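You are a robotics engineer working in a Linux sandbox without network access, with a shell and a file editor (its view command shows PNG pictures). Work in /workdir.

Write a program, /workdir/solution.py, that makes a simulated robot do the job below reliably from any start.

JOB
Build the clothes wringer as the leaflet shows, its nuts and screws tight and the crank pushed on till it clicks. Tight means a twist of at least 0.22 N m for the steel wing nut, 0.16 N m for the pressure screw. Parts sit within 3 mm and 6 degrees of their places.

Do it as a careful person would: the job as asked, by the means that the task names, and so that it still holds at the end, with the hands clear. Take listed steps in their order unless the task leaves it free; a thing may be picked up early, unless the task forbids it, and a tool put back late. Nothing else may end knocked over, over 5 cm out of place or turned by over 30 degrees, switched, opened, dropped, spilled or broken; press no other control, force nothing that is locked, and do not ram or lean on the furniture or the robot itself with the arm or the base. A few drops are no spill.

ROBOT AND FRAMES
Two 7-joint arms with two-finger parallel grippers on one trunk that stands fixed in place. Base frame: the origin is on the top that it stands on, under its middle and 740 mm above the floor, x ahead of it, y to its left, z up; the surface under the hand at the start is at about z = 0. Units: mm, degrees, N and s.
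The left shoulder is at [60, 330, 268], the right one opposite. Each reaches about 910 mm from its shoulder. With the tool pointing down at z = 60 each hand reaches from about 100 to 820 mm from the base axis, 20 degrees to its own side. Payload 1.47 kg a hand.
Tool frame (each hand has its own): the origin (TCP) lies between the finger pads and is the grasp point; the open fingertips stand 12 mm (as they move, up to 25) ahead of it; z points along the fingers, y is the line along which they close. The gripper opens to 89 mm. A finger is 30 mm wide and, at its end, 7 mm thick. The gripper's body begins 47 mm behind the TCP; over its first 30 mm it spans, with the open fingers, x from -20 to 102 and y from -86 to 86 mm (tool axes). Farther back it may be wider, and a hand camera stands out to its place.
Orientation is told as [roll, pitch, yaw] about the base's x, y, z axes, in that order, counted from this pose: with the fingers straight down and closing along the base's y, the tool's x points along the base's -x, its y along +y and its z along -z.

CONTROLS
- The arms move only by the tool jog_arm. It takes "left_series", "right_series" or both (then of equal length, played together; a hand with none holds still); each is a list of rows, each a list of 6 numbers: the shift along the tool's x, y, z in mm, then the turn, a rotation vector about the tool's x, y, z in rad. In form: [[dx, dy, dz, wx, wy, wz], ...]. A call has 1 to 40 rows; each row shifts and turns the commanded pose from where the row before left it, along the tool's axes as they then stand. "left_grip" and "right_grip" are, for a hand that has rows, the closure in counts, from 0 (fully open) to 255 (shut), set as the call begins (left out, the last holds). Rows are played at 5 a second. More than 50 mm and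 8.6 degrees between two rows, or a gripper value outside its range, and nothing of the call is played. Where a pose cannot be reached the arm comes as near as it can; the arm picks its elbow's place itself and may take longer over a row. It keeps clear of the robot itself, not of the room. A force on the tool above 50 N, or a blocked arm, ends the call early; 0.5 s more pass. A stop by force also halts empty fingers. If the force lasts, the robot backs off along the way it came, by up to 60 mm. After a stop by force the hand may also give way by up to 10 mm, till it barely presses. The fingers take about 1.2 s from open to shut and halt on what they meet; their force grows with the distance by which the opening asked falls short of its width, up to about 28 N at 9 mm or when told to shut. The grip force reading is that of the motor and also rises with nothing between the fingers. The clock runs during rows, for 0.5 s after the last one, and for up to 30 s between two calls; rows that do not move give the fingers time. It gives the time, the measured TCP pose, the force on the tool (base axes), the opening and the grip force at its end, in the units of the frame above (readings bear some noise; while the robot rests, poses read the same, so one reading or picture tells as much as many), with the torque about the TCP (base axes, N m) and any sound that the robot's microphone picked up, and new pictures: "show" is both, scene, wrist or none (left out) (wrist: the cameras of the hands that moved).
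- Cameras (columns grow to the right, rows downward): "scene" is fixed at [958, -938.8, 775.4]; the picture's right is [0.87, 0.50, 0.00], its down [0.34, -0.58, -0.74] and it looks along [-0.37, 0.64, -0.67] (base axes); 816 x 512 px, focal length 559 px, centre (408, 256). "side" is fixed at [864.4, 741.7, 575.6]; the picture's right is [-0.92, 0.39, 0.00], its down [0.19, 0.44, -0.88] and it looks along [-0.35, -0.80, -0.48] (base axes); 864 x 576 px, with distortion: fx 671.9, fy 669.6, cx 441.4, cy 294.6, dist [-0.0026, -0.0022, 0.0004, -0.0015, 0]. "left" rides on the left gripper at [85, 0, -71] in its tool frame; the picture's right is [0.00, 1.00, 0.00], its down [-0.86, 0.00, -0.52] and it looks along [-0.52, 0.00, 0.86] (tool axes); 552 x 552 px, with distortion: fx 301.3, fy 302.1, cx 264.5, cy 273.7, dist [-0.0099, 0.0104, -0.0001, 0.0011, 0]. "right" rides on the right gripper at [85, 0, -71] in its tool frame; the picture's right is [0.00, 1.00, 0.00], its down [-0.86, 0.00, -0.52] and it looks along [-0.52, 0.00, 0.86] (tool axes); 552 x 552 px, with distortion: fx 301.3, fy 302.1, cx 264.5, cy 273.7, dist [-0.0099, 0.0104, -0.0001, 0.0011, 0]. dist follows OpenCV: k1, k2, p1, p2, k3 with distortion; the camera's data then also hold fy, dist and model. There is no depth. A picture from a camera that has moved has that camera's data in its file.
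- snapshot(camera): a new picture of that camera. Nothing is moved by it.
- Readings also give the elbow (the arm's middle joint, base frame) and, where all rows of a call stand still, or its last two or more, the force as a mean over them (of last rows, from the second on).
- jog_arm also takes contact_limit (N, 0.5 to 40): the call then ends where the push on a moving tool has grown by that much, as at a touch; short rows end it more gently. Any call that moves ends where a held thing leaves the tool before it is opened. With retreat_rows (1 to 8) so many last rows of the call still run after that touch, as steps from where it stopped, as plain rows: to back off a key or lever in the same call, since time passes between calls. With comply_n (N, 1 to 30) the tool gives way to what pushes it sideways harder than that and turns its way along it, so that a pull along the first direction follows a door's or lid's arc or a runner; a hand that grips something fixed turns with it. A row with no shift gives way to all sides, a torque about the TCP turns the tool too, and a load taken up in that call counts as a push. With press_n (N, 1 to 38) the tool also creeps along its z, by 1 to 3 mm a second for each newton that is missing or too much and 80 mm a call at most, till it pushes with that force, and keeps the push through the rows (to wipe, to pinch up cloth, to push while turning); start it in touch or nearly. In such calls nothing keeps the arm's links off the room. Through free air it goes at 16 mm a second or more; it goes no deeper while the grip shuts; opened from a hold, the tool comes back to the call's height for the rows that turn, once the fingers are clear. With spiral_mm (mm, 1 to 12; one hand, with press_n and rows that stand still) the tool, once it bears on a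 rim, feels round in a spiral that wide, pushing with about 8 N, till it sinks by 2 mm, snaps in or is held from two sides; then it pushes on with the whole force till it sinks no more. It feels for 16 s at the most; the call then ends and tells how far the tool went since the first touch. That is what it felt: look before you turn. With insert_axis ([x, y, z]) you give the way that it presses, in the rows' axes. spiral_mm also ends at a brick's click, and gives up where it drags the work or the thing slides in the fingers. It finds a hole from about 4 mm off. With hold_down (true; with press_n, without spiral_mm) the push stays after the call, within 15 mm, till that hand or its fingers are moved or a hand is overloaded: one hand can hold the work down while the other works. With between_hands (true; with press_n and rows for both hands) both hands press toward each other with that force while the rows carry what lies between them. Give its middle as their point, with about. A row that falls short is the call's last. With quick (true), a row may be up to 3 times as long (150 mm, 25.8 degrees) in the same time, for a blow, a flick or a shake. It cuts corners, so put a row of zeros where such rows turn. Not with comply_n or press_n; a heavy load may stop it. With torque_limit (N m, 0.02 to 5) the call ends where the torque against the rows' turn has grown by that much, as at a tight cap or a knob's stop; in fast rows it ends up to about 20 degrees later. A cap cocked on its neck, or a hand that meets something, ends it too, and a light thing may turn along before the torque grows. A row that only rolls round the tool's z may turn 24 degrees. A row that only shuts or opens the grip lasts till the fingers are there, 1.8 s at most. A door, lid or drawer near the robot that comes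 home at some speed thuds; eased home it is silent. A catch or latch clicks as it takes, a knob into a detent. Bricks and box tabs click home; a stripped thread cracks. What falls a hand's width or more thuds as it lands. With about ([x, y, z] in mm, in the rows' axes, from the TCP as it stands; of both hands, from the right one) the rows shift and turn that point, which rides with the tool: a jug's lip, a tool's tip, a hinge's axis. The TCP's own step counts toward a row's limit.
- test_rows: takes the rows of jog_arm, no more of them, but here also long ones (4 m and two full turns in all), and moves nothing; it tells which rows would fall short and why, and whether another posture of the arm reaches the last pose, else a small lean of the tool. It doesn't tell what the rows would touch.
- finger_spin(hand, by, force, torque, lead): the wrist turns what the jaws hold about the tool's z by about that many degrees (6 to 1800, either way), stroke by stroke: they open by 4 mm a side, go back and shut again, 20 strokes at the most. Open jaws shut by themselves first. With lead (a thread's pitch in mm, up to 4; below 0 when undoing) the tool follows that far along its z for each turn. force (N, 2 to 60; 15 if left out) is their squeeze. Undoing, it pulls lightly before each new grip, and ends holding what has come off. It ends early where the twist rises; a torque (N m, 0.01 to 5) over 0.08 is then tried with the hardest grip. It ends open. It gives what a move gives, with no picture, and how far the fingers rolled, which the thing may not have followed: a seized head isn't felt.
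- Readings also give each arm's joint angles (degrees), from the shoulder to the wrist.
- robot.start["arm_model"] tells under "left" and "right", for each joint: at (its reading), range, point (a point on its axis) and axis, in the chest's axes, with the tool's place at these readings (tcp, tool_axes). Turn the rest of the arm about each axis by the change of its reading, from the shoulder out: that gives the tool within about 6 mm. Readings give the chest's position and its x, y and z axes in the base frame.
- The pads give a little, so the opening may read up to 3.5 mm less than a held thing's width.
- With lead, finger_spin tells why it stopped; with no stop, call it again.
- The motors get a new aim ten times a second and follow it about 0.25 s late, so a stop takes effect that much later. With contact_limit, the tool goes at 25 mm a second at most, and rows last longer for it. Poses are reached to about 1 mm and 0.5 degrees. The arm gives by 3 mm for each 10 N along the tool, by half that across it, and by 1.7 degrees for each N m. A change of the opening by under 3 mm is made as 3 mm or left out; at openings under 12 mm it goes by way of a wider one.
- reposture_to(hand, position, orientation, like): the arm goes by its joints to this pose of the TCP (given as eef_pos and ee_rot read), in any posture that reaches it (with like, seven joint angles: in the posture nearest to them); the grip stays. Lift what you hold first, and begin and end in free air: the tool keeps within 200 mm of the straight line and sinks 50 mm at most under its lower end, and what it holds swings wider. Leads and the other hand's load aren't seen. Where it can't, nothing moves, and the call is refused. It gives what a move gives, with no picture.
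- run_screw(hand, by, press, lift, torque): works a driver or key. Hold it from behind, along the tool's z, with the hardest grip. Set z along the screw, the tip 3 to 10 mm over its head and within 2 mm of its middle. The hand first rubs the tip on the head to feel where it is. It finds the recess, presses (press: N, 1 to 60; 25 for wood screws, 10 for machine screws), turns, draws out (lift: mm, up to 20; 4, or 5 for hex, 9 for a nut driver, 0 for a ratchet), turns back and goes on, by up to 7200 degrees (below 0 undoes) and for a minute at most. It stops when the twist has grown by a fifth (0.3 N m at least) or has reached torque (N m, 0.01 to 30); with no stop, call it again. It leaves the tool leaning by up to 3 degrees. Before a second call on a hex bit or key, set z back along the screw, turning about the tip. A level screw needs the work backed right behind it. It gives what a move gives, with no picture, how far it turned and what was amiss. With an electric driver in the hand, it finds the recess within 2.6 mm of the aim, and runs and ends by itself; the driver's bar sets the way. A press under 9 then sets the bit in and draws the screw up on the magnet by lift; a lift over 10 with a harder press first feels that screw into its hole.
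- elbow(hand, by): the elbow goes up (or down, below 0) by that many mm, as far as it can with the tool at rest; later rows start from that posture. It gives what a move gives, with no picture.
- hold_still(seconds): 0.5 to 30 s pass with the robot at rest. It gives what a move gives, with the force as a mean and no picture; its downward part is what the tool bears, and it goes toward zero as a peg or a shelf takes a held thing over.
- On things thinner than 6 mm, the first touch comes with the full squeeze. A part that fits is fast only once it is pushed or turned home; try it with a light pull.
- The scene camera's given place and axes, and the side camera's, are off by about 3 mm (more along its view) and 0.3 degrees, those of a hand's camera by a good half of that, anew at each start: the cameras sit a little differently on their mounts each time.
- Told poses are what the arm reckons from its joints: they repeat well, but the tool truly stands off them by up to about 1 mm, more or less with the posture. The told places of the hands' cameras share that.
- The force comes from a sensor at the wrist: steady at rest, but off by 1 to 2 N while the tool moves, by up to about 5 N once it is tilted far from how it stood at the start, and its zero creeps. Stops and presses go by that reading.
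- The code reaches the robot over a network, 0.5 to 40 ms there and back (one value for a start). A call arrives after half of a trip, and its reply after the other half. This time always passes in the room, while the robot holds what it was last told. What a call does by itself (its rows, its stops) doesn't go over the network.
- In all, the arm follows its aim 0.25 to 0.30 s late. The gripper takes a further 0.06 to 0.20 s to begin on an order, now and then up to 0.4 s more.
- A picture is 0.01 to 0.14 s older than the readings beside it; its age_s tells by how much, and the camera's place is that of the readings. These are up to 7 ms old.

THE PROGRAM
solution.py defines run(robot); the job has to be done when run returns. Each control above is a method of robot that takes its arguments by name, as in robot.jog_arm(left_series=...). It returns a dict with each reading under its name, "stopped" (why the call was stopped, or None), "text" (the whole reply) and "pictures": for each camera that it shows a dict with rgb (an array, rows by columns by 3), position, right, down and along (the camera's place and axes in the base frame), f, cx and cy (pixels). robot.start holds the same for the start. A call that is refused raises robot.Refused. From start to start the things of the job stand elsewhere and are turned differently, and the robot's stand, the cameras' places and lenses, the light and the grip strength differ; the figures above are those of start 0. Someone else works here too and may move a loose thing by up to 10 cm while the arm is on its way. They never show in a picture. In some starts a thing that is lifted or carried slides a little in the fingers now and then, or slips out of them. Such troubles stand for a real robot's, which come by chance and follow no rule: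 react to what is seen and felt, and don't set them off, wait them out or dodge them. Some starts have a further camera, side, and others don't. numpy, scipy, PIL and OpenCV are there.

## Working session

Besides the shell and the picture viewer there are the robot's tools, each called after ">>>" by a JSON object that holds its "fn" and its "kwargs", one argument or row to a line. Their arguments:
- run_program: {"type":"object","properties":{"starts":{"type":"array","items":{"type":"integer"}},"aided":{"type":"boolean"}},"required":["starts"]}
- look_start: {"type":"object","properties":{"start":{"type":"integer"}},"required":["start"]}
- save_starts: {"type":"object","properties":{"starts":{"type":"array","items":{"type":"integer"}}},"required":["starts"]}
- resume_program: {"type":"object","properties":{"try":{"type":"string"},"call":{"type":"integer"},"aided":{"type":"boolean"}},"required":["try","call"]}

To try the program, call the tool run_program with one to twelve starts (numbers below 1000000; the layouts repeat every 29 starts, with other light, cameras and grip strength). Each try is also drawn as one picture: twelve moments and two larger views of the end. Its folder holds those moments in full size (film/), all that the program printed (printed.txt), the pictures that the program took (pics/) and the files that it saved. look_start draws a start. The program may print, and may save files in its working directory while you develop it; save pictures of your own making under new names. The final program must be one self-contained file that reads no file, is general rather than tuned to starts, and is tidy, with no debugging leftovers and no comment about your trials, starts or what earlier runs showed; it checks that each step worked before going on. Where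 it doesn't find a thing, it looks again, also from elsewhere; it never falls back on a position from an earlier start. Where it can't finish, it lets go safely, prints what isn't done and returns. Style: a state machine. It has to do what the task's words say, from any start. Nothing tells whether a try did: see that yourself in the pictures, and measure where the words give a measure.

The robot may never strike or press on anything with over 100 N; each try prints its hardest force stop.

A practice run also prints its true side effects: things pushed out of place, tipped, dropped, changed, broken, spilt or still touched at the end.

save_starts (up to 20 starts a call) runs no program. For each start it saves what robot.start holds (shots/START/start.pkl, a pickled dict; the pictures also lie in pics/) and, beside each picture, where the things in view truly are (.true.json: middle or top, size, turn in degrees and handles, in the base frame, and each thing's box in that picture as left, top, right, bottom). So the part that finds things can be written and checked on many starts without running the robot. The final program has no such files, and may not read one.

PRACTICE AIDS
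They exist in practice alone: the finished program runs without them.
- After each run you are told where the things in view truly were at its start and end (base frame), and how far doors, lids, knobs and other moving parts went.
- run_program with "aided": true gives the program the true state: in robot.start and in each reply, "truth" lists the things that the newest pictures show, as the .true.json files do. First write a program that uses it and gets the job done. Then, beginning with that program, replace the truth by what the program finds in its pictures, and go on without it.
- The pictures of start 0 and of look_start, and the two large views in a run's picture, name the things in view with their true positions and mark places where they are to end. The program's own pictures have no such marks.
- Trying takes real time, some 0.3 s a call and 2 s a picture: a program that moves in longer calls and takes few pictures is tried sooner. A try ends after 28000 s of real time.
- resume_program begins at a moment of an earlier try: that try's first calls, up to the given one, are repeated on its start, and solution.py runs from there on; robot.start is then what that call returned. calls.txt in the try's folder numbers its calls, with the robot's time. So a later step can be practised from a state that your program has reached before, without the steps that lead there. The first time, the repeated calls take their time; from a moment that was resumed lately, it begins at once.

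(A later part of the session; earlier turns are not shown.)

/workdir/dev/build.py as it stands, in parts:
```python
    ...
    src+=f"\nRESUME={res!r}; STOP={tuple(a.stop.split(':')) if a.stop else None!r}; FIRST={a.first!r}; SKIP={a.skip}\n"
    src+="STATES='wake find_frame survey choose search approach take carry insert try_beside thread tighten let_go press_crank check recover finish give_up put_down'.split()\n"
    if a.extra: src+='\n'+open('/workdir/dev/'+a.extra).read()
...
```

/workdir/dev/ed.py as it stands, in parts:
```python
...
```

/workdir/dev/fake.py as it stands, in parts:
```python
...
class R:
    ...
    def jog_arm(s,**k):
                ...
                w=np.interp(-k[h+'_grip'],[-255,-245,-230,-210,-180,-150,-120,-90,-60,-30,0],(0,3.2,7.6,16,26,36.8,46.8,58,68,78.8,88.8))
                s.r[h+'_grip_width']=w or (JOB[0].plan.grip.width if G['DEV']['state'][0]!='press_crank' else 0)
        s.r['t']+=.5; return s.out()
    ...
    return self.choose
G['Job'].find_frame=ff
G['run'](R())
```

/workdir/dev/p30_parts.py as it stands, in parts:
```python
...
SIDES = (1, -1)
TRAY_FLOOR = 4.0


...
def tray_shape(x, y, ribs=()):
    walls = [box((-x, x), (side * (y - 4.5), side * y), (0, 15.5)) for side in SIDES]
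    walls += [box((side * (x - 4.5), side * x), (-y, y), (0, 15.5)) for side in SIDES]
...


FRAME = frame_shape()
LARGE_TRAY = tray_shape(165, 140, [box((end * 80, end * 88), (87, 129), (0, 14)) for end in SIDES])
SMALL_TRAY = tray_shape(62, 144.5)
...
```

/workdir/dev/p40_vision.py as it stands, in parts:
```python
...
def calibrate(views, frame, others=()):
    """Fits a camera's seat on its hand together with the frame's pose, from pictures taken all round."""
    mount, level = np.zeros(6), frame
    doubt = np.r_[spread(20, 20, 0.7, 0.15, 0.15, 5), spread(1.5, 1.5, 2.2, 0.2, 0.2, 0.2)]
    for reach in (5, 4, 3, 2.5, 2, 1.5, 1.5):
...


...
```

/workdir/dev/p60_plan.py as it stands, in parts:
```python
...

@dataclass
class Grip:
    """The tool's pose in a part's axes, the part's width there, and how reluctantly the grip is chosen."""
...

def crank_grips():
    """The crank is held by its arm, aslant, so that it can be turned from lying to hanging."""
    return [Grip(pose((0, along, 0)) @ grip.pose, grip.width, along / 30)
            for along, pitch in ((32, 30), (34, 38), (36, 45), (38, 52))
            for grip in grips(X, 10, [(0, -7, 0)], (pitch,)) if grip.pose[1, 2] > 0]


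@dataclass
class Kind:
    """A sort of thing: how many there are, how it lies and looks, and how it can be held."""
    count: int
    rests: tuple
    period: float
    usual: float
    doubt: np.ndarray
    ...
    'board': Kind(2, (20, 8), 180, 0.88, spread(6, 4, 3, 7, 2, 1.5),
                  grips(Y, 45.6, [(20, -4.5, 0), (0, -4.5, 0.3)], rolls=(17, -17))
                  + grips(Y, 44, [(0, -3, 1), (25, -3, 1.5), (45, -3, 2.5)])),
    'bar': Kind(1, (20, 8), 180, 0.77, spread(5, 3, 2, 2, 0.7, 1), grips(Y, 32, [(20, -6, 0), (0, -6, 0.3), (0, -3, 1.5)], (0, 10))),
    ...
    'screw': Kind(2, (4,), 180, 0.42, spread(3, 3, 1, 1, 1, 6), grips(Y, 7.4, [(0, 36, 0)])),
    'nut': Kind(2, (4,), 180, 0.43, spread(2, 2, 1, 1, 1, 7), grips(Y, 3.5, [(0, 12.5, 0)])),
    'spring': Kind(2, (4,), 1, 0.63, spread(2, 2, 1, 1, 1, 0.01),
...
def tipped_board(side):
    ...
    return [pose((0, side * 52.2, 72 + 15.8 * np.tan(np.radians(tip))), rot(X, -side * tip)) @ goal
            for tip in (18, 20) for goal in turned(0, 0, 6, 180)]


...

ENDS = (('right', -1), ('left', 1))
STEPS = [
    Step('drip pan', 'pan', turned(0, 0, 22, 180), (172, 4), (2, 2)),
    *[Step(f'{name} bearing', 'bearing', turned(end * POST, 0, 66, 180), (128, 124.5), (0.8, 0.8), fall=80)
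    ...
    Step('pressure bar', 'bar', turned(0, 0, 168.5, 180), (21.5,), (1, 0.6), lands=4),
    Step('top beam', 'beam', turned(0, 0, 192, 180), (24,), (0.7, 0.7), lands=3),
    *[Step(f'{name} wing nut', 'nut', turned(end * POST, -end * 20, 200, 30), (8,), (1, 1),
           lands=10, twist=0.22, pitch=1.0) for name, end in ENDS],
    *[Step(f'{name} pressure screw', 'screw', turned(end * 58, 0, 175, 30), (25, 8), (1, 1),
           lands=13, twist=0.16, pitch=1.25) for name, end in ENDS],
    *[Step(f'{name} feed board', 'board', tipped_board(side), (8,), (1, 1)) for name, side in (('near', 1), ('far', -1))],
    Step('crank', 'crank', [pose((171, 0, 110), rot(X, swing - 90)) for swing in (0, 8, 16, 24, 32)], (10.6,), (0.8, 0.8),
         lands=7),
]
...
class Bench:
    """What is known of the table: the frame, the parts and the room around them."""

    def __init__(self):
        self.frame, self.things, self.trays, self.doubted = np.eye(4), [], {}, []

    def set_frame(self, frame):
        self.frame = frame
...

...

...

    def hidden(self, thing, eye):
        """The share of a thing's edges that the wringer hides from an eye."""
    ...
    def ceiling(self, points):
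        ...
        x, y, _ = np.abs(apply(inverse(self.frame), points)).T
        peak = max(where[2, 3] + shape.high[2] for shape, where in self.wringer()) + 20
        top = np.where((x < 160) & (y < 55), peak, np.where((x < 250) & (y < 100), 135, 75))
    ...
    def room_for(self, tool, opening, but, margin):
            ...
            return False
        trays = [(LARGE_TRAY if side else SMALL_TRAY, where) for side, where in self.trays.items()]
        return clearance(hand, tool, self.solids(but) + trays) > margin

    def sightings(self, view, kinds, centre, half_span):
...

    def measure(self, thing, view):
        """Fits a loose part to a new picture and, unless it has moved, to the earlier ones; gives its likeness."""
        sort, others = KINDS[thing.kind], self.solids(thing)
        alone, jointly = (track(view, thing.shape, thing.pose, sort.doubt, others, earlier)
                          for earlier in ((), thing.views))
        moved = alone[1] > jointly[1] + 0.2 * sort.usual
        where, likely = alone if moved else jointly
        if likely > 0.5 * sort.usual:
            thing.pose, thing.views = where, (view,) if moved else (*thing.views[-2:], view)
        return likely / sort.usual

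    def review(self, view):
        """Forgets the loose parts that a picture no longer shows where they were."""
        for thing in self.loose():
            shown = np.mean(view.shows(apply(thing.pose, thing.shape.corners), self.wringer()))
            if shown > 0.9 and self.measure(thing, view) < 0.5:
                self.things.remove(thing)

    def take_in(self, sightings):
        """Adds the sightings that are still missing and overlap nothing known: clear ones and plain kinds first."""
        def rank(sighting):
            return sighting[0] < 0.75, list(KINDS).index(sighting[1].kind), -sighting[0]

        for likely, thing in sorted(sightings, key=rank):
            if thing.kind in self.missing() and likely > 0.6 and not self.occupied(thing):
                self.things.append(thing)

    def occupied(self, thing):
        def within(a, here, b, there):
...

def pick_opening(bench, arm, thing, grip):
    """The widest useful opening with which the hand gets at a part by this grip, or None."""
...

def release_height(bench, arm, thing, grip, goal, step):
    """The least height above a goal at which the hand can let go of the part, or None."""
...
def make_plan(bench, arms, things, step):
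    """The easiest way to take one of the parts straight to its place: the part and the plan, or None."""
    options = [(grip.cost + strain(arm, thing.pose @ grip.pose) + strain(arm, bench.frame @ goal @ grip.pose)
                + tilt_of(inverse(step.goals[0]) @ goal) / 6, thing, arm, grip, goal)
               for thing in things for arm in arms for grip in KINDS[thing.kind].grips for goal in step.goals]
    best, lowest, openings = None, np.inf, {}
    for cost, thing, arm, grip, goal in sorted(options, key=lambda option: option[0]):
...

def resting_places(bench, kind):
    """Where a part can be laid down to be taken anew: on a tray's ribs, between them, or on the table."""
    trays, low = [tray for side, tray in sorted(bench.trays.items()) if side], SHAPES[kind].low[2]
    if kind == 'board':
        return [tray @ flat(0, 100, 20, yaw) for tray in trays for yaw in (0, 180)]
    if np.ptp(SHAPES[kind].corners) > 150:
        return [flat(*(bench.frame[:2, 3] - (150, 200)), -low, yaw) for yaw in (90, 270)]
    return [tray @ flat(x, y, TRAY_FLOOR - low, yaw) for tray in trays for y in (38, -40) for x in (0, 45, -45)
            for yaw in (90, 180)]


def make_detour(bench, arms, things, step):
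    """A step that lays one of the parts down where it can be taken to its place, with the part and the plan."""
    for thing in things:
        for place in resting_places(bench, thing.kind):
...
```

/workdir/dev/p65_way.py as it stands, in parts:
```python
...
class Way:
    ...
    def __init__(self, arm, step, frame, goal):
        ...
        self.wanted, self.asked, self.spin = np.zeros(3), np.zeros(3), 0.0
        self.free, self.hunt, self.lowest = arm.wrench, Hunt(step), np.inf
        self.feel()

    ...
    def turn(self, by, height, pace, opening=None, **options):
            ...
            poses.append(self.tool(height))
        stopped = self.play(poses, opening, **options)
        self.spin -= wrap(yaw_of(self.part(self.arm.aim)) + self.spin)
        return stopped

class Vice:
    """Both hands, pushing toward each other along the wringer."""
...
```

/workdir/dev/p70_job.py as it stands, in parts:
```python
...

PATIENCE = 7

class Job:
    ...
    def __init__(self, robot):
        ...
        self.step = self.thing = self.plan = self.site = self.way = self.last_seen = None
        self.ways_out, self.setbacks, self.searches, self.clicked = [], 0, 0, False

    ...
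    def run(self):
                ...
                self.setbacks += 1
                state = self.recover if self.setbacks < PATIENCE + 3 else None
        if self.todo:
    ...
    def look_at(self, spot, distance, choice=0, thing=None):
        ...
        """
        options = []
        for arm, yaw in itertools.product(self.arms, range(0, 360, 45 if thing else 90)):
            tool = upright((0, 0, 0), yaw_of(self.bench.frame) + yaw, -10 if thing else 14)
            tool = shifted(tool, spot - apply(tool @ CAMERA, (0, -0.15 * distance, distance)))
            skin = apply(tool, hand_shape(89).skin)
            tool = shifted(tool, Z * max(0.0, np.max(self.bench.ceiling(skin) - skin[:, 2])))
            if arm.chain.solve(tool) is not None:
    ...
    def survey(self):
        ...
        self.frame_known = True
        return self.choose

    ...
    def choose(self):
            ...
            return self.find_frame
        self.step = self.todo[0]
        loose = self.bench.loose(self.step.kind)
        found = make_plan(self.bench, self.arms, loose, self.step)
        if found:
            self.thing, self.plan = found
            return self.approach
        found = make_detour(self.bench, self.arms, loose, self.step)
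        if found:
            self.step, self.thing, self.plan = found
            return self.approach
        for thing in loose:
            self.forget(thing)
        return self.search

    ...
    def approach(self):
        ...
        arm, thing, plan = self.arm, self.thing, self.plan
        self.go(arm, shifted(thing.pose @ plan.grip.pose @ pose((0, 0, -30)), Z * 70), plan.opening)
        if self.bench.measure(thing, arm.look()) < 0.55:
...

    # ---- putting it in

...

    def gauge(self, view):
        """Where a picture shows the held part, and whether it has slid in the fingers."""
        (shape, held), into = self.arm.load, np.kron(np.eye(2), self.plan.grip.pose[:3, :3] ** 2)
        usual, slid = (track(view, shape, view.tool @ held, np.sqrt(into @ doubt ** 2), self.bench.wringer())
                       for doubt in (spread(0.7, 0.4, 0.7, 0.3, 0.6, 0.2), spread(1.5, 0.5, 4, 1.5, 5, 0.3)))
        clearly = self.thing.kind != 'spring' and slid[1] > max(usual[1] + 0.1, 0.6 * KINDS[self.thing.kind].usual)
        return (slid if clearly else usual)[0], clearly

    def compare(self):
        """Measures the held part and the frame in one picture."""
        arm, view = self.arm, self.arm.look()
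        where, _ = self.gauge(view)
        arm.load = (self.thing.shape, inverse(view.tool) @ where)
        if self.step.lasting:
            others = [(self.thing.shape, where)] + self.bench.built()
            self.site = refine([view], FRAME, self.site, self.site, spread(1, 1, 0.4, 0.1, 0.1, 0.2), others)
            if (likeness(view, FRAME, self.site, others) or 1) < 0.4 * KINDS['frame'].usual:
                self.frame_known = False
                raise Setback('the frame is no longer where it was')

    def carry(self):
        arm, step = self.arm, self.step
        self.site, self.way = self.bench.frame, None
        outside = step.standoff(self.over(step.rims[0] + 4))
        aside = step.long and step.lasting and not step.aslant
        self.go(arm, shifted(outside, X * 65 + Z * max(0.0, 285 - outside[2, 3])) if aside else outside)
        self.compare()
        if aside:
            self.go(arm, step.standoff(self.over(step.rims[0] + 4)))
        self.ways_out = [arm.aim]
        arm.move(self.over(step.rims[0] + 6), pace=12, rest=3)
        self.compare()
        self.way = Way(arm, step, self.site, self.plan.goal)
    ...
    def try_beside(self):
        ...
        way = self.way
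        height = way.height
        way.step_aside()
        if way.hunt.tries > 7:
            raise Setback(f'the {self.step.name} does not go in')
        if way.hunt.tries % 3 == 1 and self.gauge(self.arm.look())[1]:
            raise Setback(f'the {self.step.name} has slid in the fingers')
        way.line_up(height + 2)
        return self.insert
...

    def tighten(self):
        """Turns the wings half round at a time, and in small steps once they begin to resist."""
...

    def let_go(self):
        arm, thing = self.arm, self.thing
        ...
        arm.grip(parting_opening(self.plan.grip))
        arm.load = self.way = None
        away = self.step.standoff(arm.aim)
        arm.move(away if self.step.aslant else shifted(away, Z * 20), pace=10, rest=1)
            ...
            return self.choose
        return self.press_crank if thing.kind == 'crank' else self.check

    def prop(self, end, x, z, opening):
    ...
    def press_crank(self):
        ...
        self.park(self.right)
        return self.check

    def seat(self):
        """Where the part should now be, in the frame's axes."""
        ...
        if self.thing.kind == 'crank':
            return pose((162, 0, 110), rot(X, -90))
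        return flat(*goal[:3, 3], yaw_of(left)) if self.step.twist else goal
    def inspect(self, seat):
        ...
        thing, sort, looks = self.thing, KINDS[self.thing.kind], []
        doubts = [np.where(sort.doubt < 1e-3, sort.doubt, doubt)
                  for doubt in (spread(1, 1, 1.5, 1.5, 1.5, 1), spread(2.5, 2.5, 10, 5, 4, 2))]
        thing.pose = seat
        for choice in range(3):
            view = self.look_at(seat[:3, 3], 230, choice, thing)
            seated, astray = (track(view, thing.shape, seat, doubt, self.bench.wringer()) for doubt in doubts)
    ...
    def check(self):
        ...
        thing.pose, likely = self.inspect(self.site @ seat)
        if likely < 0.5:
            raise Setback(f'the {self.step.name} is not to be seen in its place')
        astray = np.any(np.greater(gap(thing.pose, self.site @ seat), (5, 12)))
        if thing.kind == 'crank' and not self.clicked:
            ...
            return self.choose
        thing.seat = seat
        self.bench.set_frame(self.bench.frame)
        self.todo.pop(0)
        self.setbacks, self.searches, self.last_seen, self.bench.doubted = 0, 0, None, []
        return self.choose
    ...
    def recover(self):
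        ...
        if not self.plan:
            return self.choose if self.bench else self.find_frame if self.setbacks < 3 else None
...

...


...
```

```bash
cd /workdir/runs; python - <<'E'
import re,glob,collections,numpy as np
A=collections.defaultdict(list)
for f in sorted(glob.glob('016_*/log.txt')):
    t=open(f).read()
    for m in re.finditer(r'check: [a-z ]+\n(.*?)INSPECT ([a-z ]+) like (\S+) \[(.*?)\]',t,re.S):
        d=np.array([float(x) for x in m[4].split()]); n=len(set(re.findall(r'fit v(\d+)',m[1])))
        A[m[2]].append((float(m[3]),n,np.linalg.norm(d[:3]),np.linalg.norm(d[3:])))
for k,v in A.items():
    v=np.array(v); print(f'{k:22s}',len(v),'like',np.sort(v[:,0])[:4],'looks',v[:,1].mean().round(1),'d',np.sort(v[:,2])[-2:].round(1),'a',np.sort(v[:,3])[-2:].round(1))
E
```

```text
drip pan               12 like [0.97 0.97 0.98 1.01] looks 1.0 d [2.1 2.3] a [2.  2.4]
right bearing          12 like [1.08 1.1  1.11 1.14] looks 1.0 d [1.9 2.9] a [2.6 2.8]
left bearing           12 like [1.11 1.14 1.16 1.21] looks 1.0 d [3.  3.6] a [2.7 3.1]
plain roller           12 like [0.71 0.72 0.78 0.85] looks 1.6 d [2.1 2.1] a [0.5 0.7]
crank roller           12 like [0.85 0.88 0.89 0.91] looks 1.0 d [1.8 2. ] a [0.3 0.6]
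right saddle           12 like [1.5  1.54 1.56 1.57] looks 1.0 d [1.5 1.9] a [2.9 3.8]
left saddle            12 like [1.29 1.29 1.31 1.56] looks 1.0 d [1.5 2.1] a [2. 2.]
right spring           12 like [0.7  0.71 0.71 0.72] looks 1.8 d [2.7 3.2] a [1.7 2.6]
left spring            11 like [0.71 0.72 0.73 0.74] looks 1.3 d [2.7 2.8] a [1.8 2. ]
pressure bar           11 like [0.7  0.72 0.83 0.83] looks 1.3 d [3.8 4.3] a [1.4 1.6]
top beam               11 like [0.84 0.86 0.89 0.9 ] looks 1.0 d [1.8 2.5] a [0.6 0.6]
right wing nut         10 like [0.8  0.84 0.86 0.86] looks 1.0 d [1.3 1.4] a [2.5 3. ]
left wing nut          10 like [0.8  0.87 0.87 0.92] looks 1.1 d [1.2 1.3] a [1.6 1.7]
right pressure screw   9 like [0.73 0.83 0.85 0.9 ] looks 1.2 d [1.6 1.9] a [3.3 3.3]
left pressure screw    9 like [0.73 0.77 0.82 0.83] looks 1.1 d [1.6 2.3] a [3.1 4.1]
near feed board        8 like [0.66 0.86 0.86 0.89] looks 1.2 d [2.  2.2] a [0.5 0.9]
far feed board         5 like [1.03 1.07 1.11 1.12] looks 1.0 d [1.3 1.4] a [0.5 0.6]
crank                  3 like [0.31 0.78 0.99] looks 1.7 d [1.2 3.8] a [3.8 4.9]
```

```bash
cd /workdir/dev; mkdir -p old3; cp p*.py old3/; cat > e1.py <<'E'
from ed import *
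# ---- parts
f='p30_parts.py'
sub(f,"TRAY_FLOOR = 4.0\n","TRAY_FLOOR, TRAY_RIBS, TRAY_RIM = 4.0, 14.0, 16.0\n")
sub(f,"(0, 15.5)) for side","(0, TRAY_RIM)) for side",2)
sub(f,"(87, 129), (0, 14))","(87, 129), (0, TRAY_RIBS))")
# ---- vision
f='p40_vision.py'
sub(f,"mount, level = np.zeros(6), frame\n","mount, level = np.zeros(6), flat(*frame[:2, 3], 0, yaw_of(frame))\n")
sub(f,"spread(20, 20, 0.7, 0.15, 0.15, 5)","spread(20, 20, 0.4, 0.1, 0.1, 5)")
# ---- plan
f='p60_plan.py'
between(f,"def crank_grips():","@dataclass\nclass Kind",'''def crank_grips():
    """The crank is held by its arm, aslant, so that it can be turned from lying to hanging.

    Held by its handle or its hub, it can only be laid elsewhere.
    """
    aslant = [((0, along, 0), grip) for along, pitch in ((32, 30), (34, 38), (36, 45), (38, 52))
              for grip in grips(X, 10, [(0, -7, along / 30 - pitch / 12)], (pitch,)) if grip.pose[1, 2] > 0]
    straight = [(middle, grip) for middle, closing, width in (((36, 70.3, 0), Y, 22), ((-22, 0, 0), Y, 21.2),
                                                              ((0, 36, 0), X, 10))
                for grip in grips(closing, width, [(0, -6, 2)])]
    return [Grip(pose(middle) @ grip.pose, grip.width, grip.cost) for middle, grip in aslant + straight]


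''')
sub(f,'''grips(Y, 45.6, [(20, -4.5, 0), (0, -4.5, 0.3)], rolls=(17, -17))
                  + grips(Y, 44, [(0, -3, 1), (25, -3, 1.5), (45, -3, 2.5)])),''',
'''grips(Y, 45.6, [(20, -7.5, 0), (0, -7.5, 0.3), (40, -7.5, 1)], rolls=(13.5, -13.5))
                  + grips(Y, 44, [(0, -4.5, 1), (25, -4.5, 1.5), (0, -2.5, 2), (50, -3.5, 2.5), (80, -3.5, 4)])),''')
sub(f,"[(0, 12.5, 0)]","[(0, 11, 0)]")
sub(f,"for tip in (18, 20)","for tip in (19, 21)")
sub(f,"lands=10, twist","lands=15, twist")
sub(f,"lands=13, twist","lands=17, twist")
sub(f,"         lands=7),","         lands=3),")
sub(f,"self.frame, self.things, self.trays, self.doubted = np.eye(4), [], {}, []",
      "self.frame, self.things, self.trays, self.doubted, self.failed = np.eye(4), [], {}, [], []")
sub(f,'''    """What is known of the table: the frame, the parts and the room around them."""
''','''    """What is known of the table: the frame, the parts and the room around them.

    doubted: sightings that came to nothing.
    failed: poses of the tool at which a grip did not work out.
    """
''')
sub(f,'''    def hidden(self, thing, eye):''','''    def tray_solids(self):
        return [(LARGE_TRAY if side else SMALL_TRAY, where) for side, where in self.trays.items()]

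    def ill_luck(self, tool):
        """A cost for gripping where, and as, it has failed before."""
        return sum(1 + (angle < 20) for distance, angle in (gap(tool, other) for other in self.failed) if distance < 15)

    def hidden(self, thing, eye):''')
sub(f,"peak = max(where[2, 3] + shape.high[2] for shape, where in self.wringer()) + 20",
      "peak = max(where[2, 3] + shape.high[2] + (45 if shape is SHAPES['beam'] else 20)\n                   for shape, where in self.wringer())")
sub(f,'''        trays = [(LARGE_TRAY if side else SMALL_TRAY, where) for side, where in self.trays.items()]
        return clearance(hand, tool, self.solids(but) + trays) > margin
''','''        return clearance(hand, tool, self.solids(but) + self.tray_solids()) > margin
''')
between(f,"    def measure(self, thing, view):","    def review(self",'''    def measure(self, thing, view):
        """Fits a loose part to a new picture and, unless it has moved, to the earlier ones; gives its likeness."""
        sort, others = KINDS[thing.kind], self.solids(thing)
        alone, jointly = (track(view, thing.shape, thing.pose, sort.doubt, others, earlier)
                          for earlier in ((), thing.views))
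        moved = alone[1] > jointly[1] + 0.2 * sort.usual
        where, likely = alone if moved else jointly
        if likely > 0.5 * sort.usual:
            thing.pose, thing.views = where, (view,) if moved else (*thing.views[-2:], view)
            self.settle(thing)
        return likely / sort.usual

    def settle(self, thing):
        """A part that is seen about level with the table, or a tray's floor, ribs or rim, is taken to lie on it."""
        shape, doubt = thing.shape, np.minimum(KINDS[thing.kind].doubt, spread(9, 9, 0.1, 0.1, 0.1, 9))
        for floor in (0, TRAY_FLOOR, TRAY_RIBS, TRAY_RIM):
            level = flat(*thing.pose[:2, 3], floor - shape.low[2], yaw_of(thing.pose))
            near = np.abs(apply(level, shape.corners) - apply(thing.pose, shape.corners))[:, 2].max() < 3
            if near and clearance(shape, shifted(level, Z), self.tray_solids()) > -0.5:
                thing.pose = refine(thing.views, shape, level, level, doubt, self.solids(thing), (4, 3, 2.5, 2))
                return

''')
between(f,"def pick_opening(","def release_height",'''def hover(arm, tool):
    """Where the hand waits over a grip: drawn in toward the shoulder if the arm is nearly stretched."""
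    above = shifted(tool @ pose((0, 0, -30)), Z * 70)
    inward = unit((arm.chain.shoulder - above[:3, 3]) * (1, 1, 0))
    return shifted(above, inward * 650 * max(0.0, arm.chain.stretch(above) - 0.95))


def pick_opening(bench, arm, thing, grip):
    """The widest useful opening with which the hand gets at a part by this grip, or None."""
    tool = thing.pose @ grip.pose
    way = [tool, tool @ pose((0, 0, -30)), shifted(tool @ pose((0, 0, -30)), Z * 35), hover(arm, tool)]
    if tool[2, 2] > -0.55 or any(arm.chain.solve(at) is None for at in (way[0], way[-1])):
        return None
    for spare in (14, 10, 6) if bench.room_for(tool, grip.width, thing, 1.2) else ():
        opening = float(np.clip(grip.width + spare, 13, 88))
        if all(bench.room_for(at, opening, thing, 1.2) for at in way):
            return opening
    return None


''')
sub(f,'''    options = [(grip.cost + strain(arm, thing.pose @ grip.pose) + strain(arm, bench.frame @ goal @ grip.pose)
                + tilt_of(inverse(step.goals[0]) @ goal) / 6, thing, arm, grip, goal)
               for thing in things for arm in arms for grip in KINDS[thing.kind].grips for goal in step.goals]
''','''    options = []
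    for thing, arm, grip in itertools.product(things, arms, KINDS[step.kind].grips):
        taking = grip.cost + strain(arm, thing.pose @ grip.pose) + bench.ill_luck(thing.pose @ grip.pose)
        options += [(taking + strain(arm, bench.frame @ goal @ grip.pose) + tilt_of(inverse(step.goals[0]) @ goal) / 6,
                     thing, arm, grip, goal) for goal in step.goals]
''')
between(f,"def resting_places(","def make_detour",'''def resting_places(bench, kind):
    """Where a part can be laid down to be taken anew: on a tray's ribs, between them, or on the table."""
    shape, trays = SHAPES[kind], [(side, tray) for side, tray in sorted(bench.trays.items()) if side]
    foot, size = pose(-np.r_[(shape.low + shape.high)[:2] / 2, shape.low[2]]), np.ptp(shape.corners)
    if kind == 'board':
        return [tray @ flat(0, y, TRAY_RIBS, yaw) @ foot for side, tray in trays
                for y in ((37, -32) if side > 0 else (100,)) for yaw in (0, 180)]
    if size > 150:
        return [flat(*(bench.frame[:2, 3] - (150, 200)), 0, yaw) @ foot for yaw in (90, 270)]
    return [tray @ flat(x, y, TRAY_FLOOR, yaw) @ foot for _, tray in trays for y in (38, -40)
            for x in ((0, 45, -45) if size < 60 else (0,)) for yaw in range(0, max(KINDS[kind].period, 90), 90)]


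''')
# ---- way
f='p65_way.py'
sub(f,"self.free, self.hunt, self.lowest = arm.wrench, Hunt(step), np.inf\n","self.free, self.hunt, self.lowest = arm.wrench, Hunt(step), np.inf\n")
between(f,"        stopped = self.play(poses, opening, **options)\n        self.spin -=","class Vice",'''        try:
            return self.play(poses, opening, **options)
        finally:
            self.spin -= wrap(yaw_of(self.part(self.arm.aim)) + self.spin)

    def holds_fast(self):
        """Tries with a light pull whether a thread has taken."""
        height = self.height
        self.go(height + 1.6, height + 3.2)
        fast = self.height < height + 1.4
        self.go(height if fast else height + 3.2)
        return fast


''')
# ---- job
f='p70_job.py'
sub(f,"PATIENCE = 7","PATIENCE = 11")
sub(f,"self.ways_out, self.setbacks, self.searches, self.clicked = [], 0, 0, False","self.ways_out, self.setbacks, self.searches, self.carries, self.clicked = [], 0, 0, 0, False")
sub(f,"state = self.recover if self.setbacks < PATIENCE + 3 else None","state = self.recover if self.setbacks < PATIENCE + 3 else self.finish if state != self.finish else None")
between(f,"        self.step = self.todo[0]\n","        for thing in loose:",'''        self.step = self.todo[0]
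        loose = sorted(self.bench.loose(self.step.kind), key=lambda thing: -thing.pose[1, 3])
        # Mostly only the right arm reaches the far board's place, so the board on the left goes first.
        for things in (loose[:1], loose[1:]) if self.step.kind == 'board' else (loose,):
            found = make_plan(self.bench, self.arms, things, self.step)
            if found:
                self.thing, self.plan = found
                return self.approach
            found = make_detour(self.bench, self.arms, things, self.step)
            if found:
                self.step, self.thing, self.plan = found
                return self.approach
''')
between(f,"        self.go(arm, shifted(thing.pose @ plan.grip.pose @ pose((0, 0, -30)), Z * 70)","    # ---- putting it in",'''        self.go(arm, hover(arm, thing.pose @ plan.grip.pose), plan.opening)
        likely = self.bench.measure(thing, arm.look())
        if likely < 0.55:
            raise Setback(f'the {thing.kind} is no longer where it was')
        if not self.bench.room_for(thing.pose @ plan.grip.pose, plan.opening, thing, 0.2):
            self.setbacks += 1
            return self.choose
        self.ways_out = [arm.aim]
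        arm.move(thing.pose @ plan.grip.pose @ pose((0, 0, -28)), rest=1)
        near, least = arm.look(), max(0.45, (0.67 - 0.05 * self.setbacks) * likely * self.step.long)
        shown = likeness(near, thing.shape, thing.pose, self.bench.solids(thing)) is not None
        if shown and self.bench.measure(thing, near) < least:
            raise Setback(f'the {thing.kind} is no longer where it was')
        return self.take

    def take(self):
        arm, thing, grip = self.arm, self.thing, self.plan.grip
        tool = thing.pose @ grip.pose
        near = tool @ pose((0, 0, -20))
        self.ways_out.append(arm.aim)
        self.bench.failed.append(tool)
        touched = arm.play(arm.way_to(near, 5) + arm.way_to(tool, 3.5, start=near), contact_limit=5)
        miss = (inverse(arm.pose) @ tool)[:3, 3] * (1, 0, 1)
        if touched and np.linalg.norm(miss) > 2.5:
            raise Setback(f'the fingers met something beside the {thing.kind}')
        arm.grip(grip.width - 11 if grip.width > 24 else 0)
        if not arm.holds(grip.width):
            raise Setback(f'the fingers shut to {arm.opening:.1f} mm on the {thing.kind}')
        self.bench.failed.pop()
        arm.load, thing.views, self.ways_out, self.carries = (thing.shape, pose(miss) @ inverse(grip.pose)), (), [], 0
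        arm.move(shifted(arm.aim, Z * 32), pace=8, contact_limit=18)
        return self.carry

''')
between(f,"    def gauge(self, view):","    def carry(self):",'''    def gauge(self, view):
        """Where a picture shows the held part; a large one may also have swung in the fingers."""
        (shape, held), into = self.arm.load, np.kron(np.eye(2), self.plan.grip.pose[:3, :3] ** 2)

        def fit(doubt):
            return track(view, shape, view.tool @ held, np.sqrt(into @ doubt ** 2), self.bench.wringer())

        where, likely = fit(spread(0.7, 0.4, 1.3, 0.3, 0.6, 0.2))
        if self.step.long or self.step.kind == 'crank':
            swung, swung_likely = fit(spread(2, 0.5, 4, 2, 5, 0.3))
            if swung_likely > max(likely + 0.1, 0.6 * KINDS[self.step.kind].usual):
                return swung
        return where

    def compare(self):
        """Measures the held part, and what it goes into, in one picture."""
        arm, view = self.arm, self.arm.look()
        held = (self.thing.shape, self.gauge(view))
        arm.load = (held[0], inverse(view.tool) @ held[1])
        if self.step.lasting:
            others = [held] + self.bench.built()
            self.site = refine([view], FRAME, self.site, self.site, spread(1, 1, 0.4, 0.1, 0.1, 0.2), others)
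            if (likeness(view, FRAME, self.site, others) or 1) < 0.4 * KINDS['frame'].usual:
                self.frame_known = False
                raise Setback('the frame is no longer where it was')
        if self.step.lasting and self.step.kind == 'screw':
            beam = self.site @ BEAM_SEAT
            beam = refine([view], SHAPES['beam'], beam, beam, spread(1, 1, 0.4, 0.1, 0.1, 0.2), [held], (4, 3, 2, 1.5))
            self.site = beam @ inverse(BEAM_SEAT)

''')
sub(f,"        self.site, self.way = self.bench.frame, None\n","        self.site, self.way = self.bench.frame, None\n        self.carries += 1\n")
sub(f,'''        arm.move(self.over(step.rims[0] + 6), pace=12, rest=3)
''','''        arm.move(self.over(step.rims[0] + 14), pace=12)
        arm.move(self.over(step.rims[0] + 6), pace=4, rest=2, contact_limit=8)
''')
sub(f,'''        if way.hunt.tries % 3 == 1 and self.gauge(self.arm.look())[1]:
            raise Setback(f'the {self.step.name} has slid in the fingers')
''','''        if way.hunt.tries % 3 == 2:
            view = self.arm.look()
            if np.any(np.greater(gap(self.gauge(view), view.tool @ self.arm.load[1]), (2.5, 2.5))):
                raise Setback(f'the {self.step.name} has slid in the fingers')
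''')
between(f,"        height = way.height\n        way.go(height + 1, height + 2.2)","    def tighten",'''        if way.holds_fast():
            return self.tighten
        way.turn(-3 * third, way.told, 8)
        way.go(way.told - 3.2)
        return self.try_beside

''')
sub(f,"    def let_go(self):",'''    def grip_anew(self):
        """Feels for the wings of a nut or screw that was lost hold of on its thread."""
        arm, way, grip = self.arm, self.way, self.plan.grip
        self.way, way.hold = None, inverse(grip.pose)
        self.ways_out = [way.tool(way.lowest + 35)]
        self.go(arm, way.tool(way.lowest + 35), 30)
        arm.move(way.tool(way.lowest), pace=4, contact_limit=5)
        arm.grip(0)
        if not arm.holds(grip.width):
            raise Setback(f'the {self.step.name} is not on its thread')
        arm.load, self.way = (self.thing.shape, way.hold), way
        way.feel()
        if way.holds_fast():
            return self.tighten
        raise Setback(f'the {self.step.name} is loose')

    def let_go(self):''')
sub(f,"        return self.press_crank if thing.kind == 'crank' else self.check\n","        return self.check\n")
sub(f,'''    def seat(self):''','''    def hang_crank(self):
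        """Shuts the left hand loosely about the handle, so that the crank comes to hang straight down."""
        tool = self.site @ upright((205, 0, 34 + fingertip(24)), 180)
        self.go(self.left, shifted(tool, Z * 120), 76)
        touched = self.left.line(tool, pace=5, contact_limit=5)
        for opening in () if touched else (23, 45):
            self.left.grip(opening)
        self.left.move(shifted(tool, Z * 120), pace=15)
        return self.check

    def seat(self):''')
sub(f,"return pose((162, 0, 110), rot(X, -90))","return pose((162 if self.clicked else 171, 0, 110), rot(X, -90))")
sub(f,'''        doubts = [np.where(sort.doubt < 1e-3, sort.doubt, doubt)
                  for doubt in (spread(1, 1, 1.5, 1.5, 1.5, 1), spread(2.5, 2.5, 10, 5, 4, 2))]
''','''        doubts = [np.where(sort.doubt < 1e-3, sort.doubt, doubt)
                  for doubt in (spread(1, 1, 1.5, 1.5, 1.5, 1), spread(2.5, 2.5, 10, 5, 4, 2))]
        if thing.kind == 'crank':
            doubts = [spread(2, 0.7, 0.7, 5, 1.5, 1.5), spread(5, 1, 1, 12, 3, 3)]
''')
between(f,"        astray = np.any(","        thing.seat = seat",'''        distance, angle = gap(thing.pose, self.site @ seat)
        if thing.kind == 'crank':
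            mend = self.press_crank if not self.clicked else self.hang_crank if angle > 3 and not self.righted else None
        else:
            astray = (distance > 5 or angle > 12) and not self.step.twist and self.setbacks < PATIENCE - 3
            mend = self.choose if astray and make_plan(self.bench, self.arms, [thing], self.step) else None
        if mend:
            self.setbacks += 1
            return mend if self.setbacks < PATIENCE else self.finish
''')
sub(f,"        self.left.move(shifted(tool, Z * 120), pace=15)\n","        self.left.move(shifted(tool, Z * 120), pace=15)\n        self.righted = not touched\n")
sub(f,"self.ways_out, self.setbacks, self.searches, self.carries, self.clicked = [], 0, 0, 0, False","self.ways_out, self.setbacks, self.searches, self.carries = [], 0, 0, 0\n        self.clicked = self.righted = False")
sub(f,"self.setbacks, self.searches, self.last_seen, self.bench.doubted = 0, 0, None, []","self.setbacks, self.searches, self.last_seen, self.bench.doubted, self.bench.failed = 0, 0, None, [], []")
between(f,"        if not arm.load:\n            arm.grip(parting","\n\ndef run(robot)",'''        if not arm.load:
            arm.grip(parting_opening(self.plan.grip) if way else self.plan.opening)
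        elif way:
            way.feel()
            if step.twist and way.height < step.lands and way.holds_fast():
                return self.tighten
            arm.line(way.tool(max(way.told, step.rims[0] + 6)), pace=3, contact_limit=10)
        while self.ways_out:
            arm.move(self.ways_out.pop(), pace=10)
        if not arm.load and way and step.twist:
            return self.grip_anew
        if not arm.load and way and step.lasting:
            self.way = None
            return self.check
        if not arm.load:
            self.forget(self.thing)
            self.thing = self.plan = self.way = None
            return self.search
        if step.lasting and (not self.frame_known or self.carries >= 3 or self.setbacks >= PATIENCE):
            self.bench.failed.append(self.thing.pose @ self.plan.grip.pose)
            self.plan.goal, self.plan.release = inverse(self.bench.frame) @ self.thing.pose, 0.0
            self.step = laying_down(step, self.plan.goal)
        return self.carry

    def finish(self):
        """Sets down what is still held, and takes both hands clear."""
        for arm in self.arms:
            if arm.load:
                arm.line(shifted(arm.aim, -Z * arm.aim[2, 3]), pace=5, contact_limit=4)
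                arm.grip(parting_opening(self.plan.grip))
                arm.load = None
                arm.line(shifted(arm.aim, Z * 50), pace=10)
        for arm in self.arms if self.bench else ():
            self.park(arm)
        return None
''')
sub(f,"            return self.choose if self.bench else self.find_frame if self.setbacks < 3 else None","            return self.choose")
f='p60_plan.py'
sub(f,"ENDS = (('right', -1), ('left', 1))\n","ENDS = (('right', -1), ('left', 1))\nBEAM_SEAT = pose((0, 0, 192))\n")
sub('build.py',"press_crank check","grip_anew hang_crank press_crank check")
E
python e1.py; python build.py; grep -n "def choose" -A 12 p70_job.py
```

```text
2110 lines
135:    def choose(self):
136-        self.thing = self.plan = self.way = None
137-        if not self.todo or self.setbacks >= PATIENCE:
138-            return self.finish
139-        if not self.frame_known:
140-            return self.find_frame
141-        self.step = self.todo[0]
142-        loose = sorted(self.bench.loose(self.step.kind), key=lambda thing: -thing.pose[1, 3])
143-        # Mostly only the right arm reaches the far board's place, so the board on the left goes first.
144-        for things in (loose[:1], loose[1:]) if self.step.kind == 'board' else (loose,):
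145-            found = make_plan(self.bench, self.arms, things, self.step)
146-            if found:
147-                self.thing, self.plan = found
```

```bash
cd /workdir/dev; cat > e2.py <<'E'
from ed import *
f='p60_plan.py'
sub(f,"((-22, 0, 0), Y, 21.2)","((-24, 0, 0), Y, 21.2)")
sub(f,"                self.things.append(thing)\n","                self.things.append(thing)\n                self.settle(thing)\n")
f='p70_job.py'
sub(f,'''        arm.move(self.over(step.rims[0] + 14), pace=12)
        arm.move(self.over(step.rims[0] + 6), pace=4, rest=2, contact_limit=8)
''','''        arm.move(self.over(step.rims[0] + 6), pace=5, rest=3, contact_limit=8)
''')
sub(f,'''        self.ways_out = [way.tool(way.lowest + 35)]
        self.go(arm, way.tool(way.lowest + 35), 30)
        arm.move(way.tool(way.lowest), pace=4, contact_limit=5)
''','''        self.ways_out = [way.tool(45)]
        self.go(arm, way.tool(45), 30)
        arm.move(way.tool(np.clip(way.lowest, 0, 8)), pace=4, contact_limit=5)
''')
sub(f,"self.clicked = self.righted = False","self.placed = self.clicked = self.righted = False")
sub(f,"        self.thing = self.plan = self.way = None\n        if not self.todo","        self.thing, self.plan, self.way, self.placed = None, None, None, False\n        if not self.todo")
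sub(f,"        arm.load = self.way = None\n","        arm.load, self.way, self.placed = None, None, self.step.lasting\n")
sub(f,'''        if likely < 0.5:
            raise Setback(f'the {self.step.name} is not to be seen''','''        if likely < 0.5:
            self.placed = False
            raise Setback(f'the {self.step.name} is not to be seen''')
sub(f,'''        arm, step, way = self.arm, self.step, self.way
        arm.play([], rest=3)
''','''        if self.placed:
            for arm in self.arms:
                arm.line(arm.aim @ pose((0, 0, -25)), pace=5, contact_limit=10)
            return self.check
        arm, step, way = self.arm, self.step, self.way
        arm.play([], rest=3)
''')
sub(f,"            self.way = None\n            return self.check\n","            self.way, self.placed = None, True\n            return self.check\n")
sub('fake.py',"G['Job'].find_frame=ff","G['Job'].find_frame=ff; G['Way'].holds_fast=lambda s:True; G['Bench'].settle=lambda s,t:None")
sub('fake.py',"s.r[h+'_grip_width']=w or (","s.r[h+'_grip_width']=(w if G['DEV']['state'][0]!='take' else 0) or (")
E
python e2.py; cat > t39.py <<'E'
from st import *
import sys
def desc(b,th,p): return f"{p.arm.side} g{p.grip.pose[:3,3].round()} c{p.grip.cost:.1f} op{p.opening:.0f} tip{tilt_of(p.goal):.0f} rel{p.release}"
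for r in sorted(glob.glob('/workdir/runs/016_start*'))[int(sys.argv[1])::2]:
    r=os.path.basename(r); ss=sorted(int(g[-8:-4]) for g in glob.glob(f'/workdir/runs/{r}/s*.pkl')); j=state(r,ss[4]); b=j.bench; b.failed=[]; t0=time.time()
    if any(t.seat is not None for t in b.things): print('built?')
    b.set_frame(flat(*b.frame[:2,3],0,yaw_of(b.frame)))
    for t in b.things:
        z=t.pose[2,3]; b.settle(t)
        if t.kind in('board','beam','bar') and abs(t.pose[2,3]-KINDS[t.kind].rests[0])>.3 or abs(t.pose[2,3]-KINDS[t.kind].rests[0])>.5: print('   odd',t.kind,t.pose[:3,3].round(1),round(z,1),round(tilt_of(t.pose),1))
    print(r); j.todo=list(STEPS); j.setbacks=0
    for _ in range(26):
        if not j.todo: break
        nx=j.choose()
        if nx!=j.approach: print('  NO PLAN',j.step.name); j.todo.pop(0); continue
        st,th,p=j.step,j.thing,j.plan
        if st.aslant or not st.lasting or p.grip.cost>.7 or p.opening<p.grip.width+13.9 and p.opening>13: print('  ',st.name,'' if st.lasting else 'DETOUR %s'%(b.frame@p.goal)[:3,3].round(),desc(b,th,p))
        if st.lasting:
            j.site=b.frame; th.pose=b.frame@p.goal; j.clicked=True; th.seat=j.seat(); b.set_frame(b.frame); j.todo.pop(0)
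        else: th.pose=b.frame@p.goal
    print('  ',round(time.time()-t0),'s')
E
export OMP_NUM_THREADS=1; (python t39.py 0 >/tmp/a.txt & python t39.py 1 >/tmp/b.txt; wait); cat /tmp/a.txt /tmp/b.txt
```

```text
   odd board [568.3 269.6  22. ] 22.5 0.0
   odd board [ 554.4 -597.2   22. ] 22.1 0.0
016_start0
   drip pan  right g[-22.   0.  22.] c0.0 op60 tip0 rel0.0
   plain roller  right g[-22.   0.  15.] c0.0 op46 tip0 rel0.0
   near feed board  left g[-20.  -4.  15.] c0.0 op60 tip21 rel0.0
   far feed board  right g[-20.  -4.  15.] c0.0 op60 tip21 rel0.0
   crank  right g[ 0. 20. 22.] c1.1 op24 tip74 rel0.0
   11 s
   odd beam [468.5 132.   24. ] 24.0 1.6
   odd board [469.6 250.9  15.8] 15.8 19.5
   odd board [ 547.2 -655.9   22. ] 22.0 0.0
   odd pan [526.1   2.   13.4] 13.4 3.1
016_start14
   drip pan  right g[-22.   0.  26.] c1.0 op64 tip0 rel0.0
   left saddle  right g[ 0. 15. 16.] c0.0 op43 tip0 rel3.0
   pressure bar  right g[20.  0. 19.] c0.6 op38 tip0 rel0.0
   near feed board  left g[ 0.  4. 15.] c0.3 op60 tip21 rel0.0
   far feed board  right g[20. -4. 15.] c0.0 op60 tip21 rel0.0
   crank  right g[ 0. 19. 22.] c1.1 op24 tip82 rel0.0
   11 s
   odd beam [484.5 176.8  24. ] 24.0 2.1
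   odd board [536.5 251.9  22. ] 22.5 0.0
   odd board [ 509.7 -584.4   22. ] 22.0 0.0
   odd plain roller [ 523.8 -378.3   26.1] 26.1 0.9
016_start23
   drip pan  right g[-22.   0.  26.] c1.0 op64 tip0 rel0.0
   near feed board  left g[-20.  -4.  15.] c0.0 op60 tip21 rel0.0
   far feed board  right g[20. -4. 15.] c0.0 op60 tip21 rel0.0
   crank  right g[ 0. 19. 22.] c1.1 op24 tip82 rel0.0
   12 s
   odd board [ 542.4 -633.4   19.4] 19.4 7.0
016_start3
   drip pan  right g[22.  0. 22.] c0.0 op60 tip0 rel0.0
   plain roller  right g[-22.   0.  15.] c0.0 op50 tip0 rel0.0
   top beam  right g[24.  0. 19.] c0.8 op68 tip0 rel0.0
   near feed board  left g[20.  4. 15.] c0.0 op60 tip21 rel0.0
   far feed board DETOUR [ 541. -627.   20.] right g[ 0.  0. 19.] c1.0 op58 tip0 rel0.0
   far feed board  right g[20. -4. 15.] c0.0 op60 tip21 rel0.0
   crank  right g[ 0. 19. 22.] c1.1 op24 tip82 rel0.0
   12 s
   odd board [540.7 249.7  20.8] 20.8 15.7
016_start5
   drip pan  right g[-22.   0.  26.] c1.0 op64 tip0 rel0.0
   left saddle  right g[  0. -15.  16.] c0.0 op43 tip0 rel3.0
   near feed board  left g[-20.  -4.  15.] c0.0 op60 tip21 rel0.0
   far feed board  right g[20.  4. 15.] c0.0 op60 tip21 rel0.0
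   crank  right g[ 0. 19. 22.] c1.1 op24 tip82 rel0.0
   11 s
   odd board [ 512.9 -464.5   22. ] 22.2 0.0
016_start8
   drip pan  left g[-22.   0.  26.] c1.0 op64 tip0 rel0.0
   plain roller  right g[-22.   0.  15.] c0.0 op50 tip0 rel0.0
   near feed board  left g[ 0. -4. 15.] c0.3 op60 tip21 rel0.0
   far feed board  right g[-20.  -4.  15.] c0.6 op60 tip21 rel0.0
   crank  right g[ 0. 19. 22.] c1.1 op24 tip82 rel0.0
   13 s
   odd board [593.2 248.4  21.2] 21.2 4.0
   odd pan [523.6  44.4  16. ] 16.0 1.1
016_start1
   plain roller  right g[-22.   0.  15.] c0.0 op50 tip0 rel0.0
   near feed board  left g[ 0. -4. 15.] c0.3 op60 tip21 rel0.0
   far feed board  right g[-20.   4.  15.] c0.0 op60 tip21 rel0.0
   crank  right g[ 0. 19. 22.] c1.1 op24 tip82 rel0.0
   11 s
   odd beam [513.7 152.4  24. ] 23.9 0.0
   odd board [ 521.7 -629.4   22. ] 22.4 0.0
   odd pan [526.8  16.1  15.8] 15.8 0.8
016_start2
   plain roller  right g[22.  0. 15.] c0.0 op50 tip0 rel0.0
   left saddle  right g[ 0.  0. 28.] c2.0 op22 tip0 rel48.0
   near feed board  left g[-20.  -4.  15.] c0.0 op60 tip21 rel0.0
   far feed board  right g[20. -4. 15.] c0.0 op60 tip21 rel0.0
   crank  right g[ 0. 19. 22.] c1.1 op24 tip74 rel0.0
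   12 s
   odd board [527.9 227.6  17.9] 17.9 2.6
   odd board [ 479.8 -641.9   22. ] 22.0 0.0
   odd bar [536.2  85.9  17.9] 17.9 1.0
016_start26
   drip pan  right g[-22.   0.  26.] c1.0 op64 tip0 rel0.0
   plain roller  right g[22.  0. 15.] c0.0 op50 tip0 rel0.0
   top beam  right g[-24.   0.  19.] c0.8 op68 tip0 rel0.0
   near feed board  right g[-20.  -4.  15.] c0.6 op60 tip21 rel0.0
  NO PLAN far feed board
   crank  right g[ 0. 19. 22.] c1.1 op24 tip82 rel0.0
   15 s
   odd beam [528.5 144.6  24. ] 24.2 0.0
   odd board [ 532.6 -641.    20.4] 20.4 6.1
   odd crank roller [ 509.3 -507.9   25.8] 25.8 0.7
   odd plain roller [ 517.6 -434.6   25.4] 25.4 0.8
   odd pan [521.5   6.4  16.2] 16.2 1.2
016_start4
   plain roller  right g[-22.   0.  15.] c0.0 op50 tip0 rel0.0
   top beam  right g[24.  0. 19.] c0.8 op68 tip0 rel0.0
   near feed board  left g[20.  4. 15.] c0.0 op60 tip21 rel0.0
   far feed board DETOUR [ 531. -634.   20.] right g[ 0.  0. 19.] c1.0 op58 tip0 rel0.0
   far feed board  right g[20. -4. 15.] c0.0 op60 tip21 rel0.0
   crank  right g[ 0. 19. 22.] c1.1 op24 tip82 rel0.0
   11 s
   odd board [584.9 332.7  22. ] 21.6 0.0
   odd pan [524.  104.6  15.1] 15.1 1.4
016_start7
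   plain roller  right g[-22.   0.  15.] c0.0 op50 tip0 rel0.0
   left saddle  right g[ 0.  0. 28.] c2.0 op22 tip0 rel48.0
   near feed board  left g[20.  4. 15.] c0.0 op60 tip21 rel0.0
   far feed board  right g[-20.   4.  15.] c0.0 op60 tip21 rel0.0
   crank  right g[ 0. 19. 22.] c1.1 op24 tip74 rel0.0
   12 s
   odd beam [536.  135.1  24. ] 24.2 0.0
   odd pan [535.8  -2.9  16.5] 16.5 1.0
016_start9
   plain roller  right g[-22.   0.  15.] c0.0 op50 tip0 rel0.0
   top beam  right g[-24.   0.  19.] c0.8 op68 tip0 rel0.0
   near feed board  left g[-20.  -4.  15.] c0.0 op60 tip21 rel0.0
   far feed board  right g[-20.   4.  15.] c0.0 op60 tip21 rel0.0
   crank  right g[ 0. 20. 22.] c1.1 op24 tip74 rel0.0
   12 s
```

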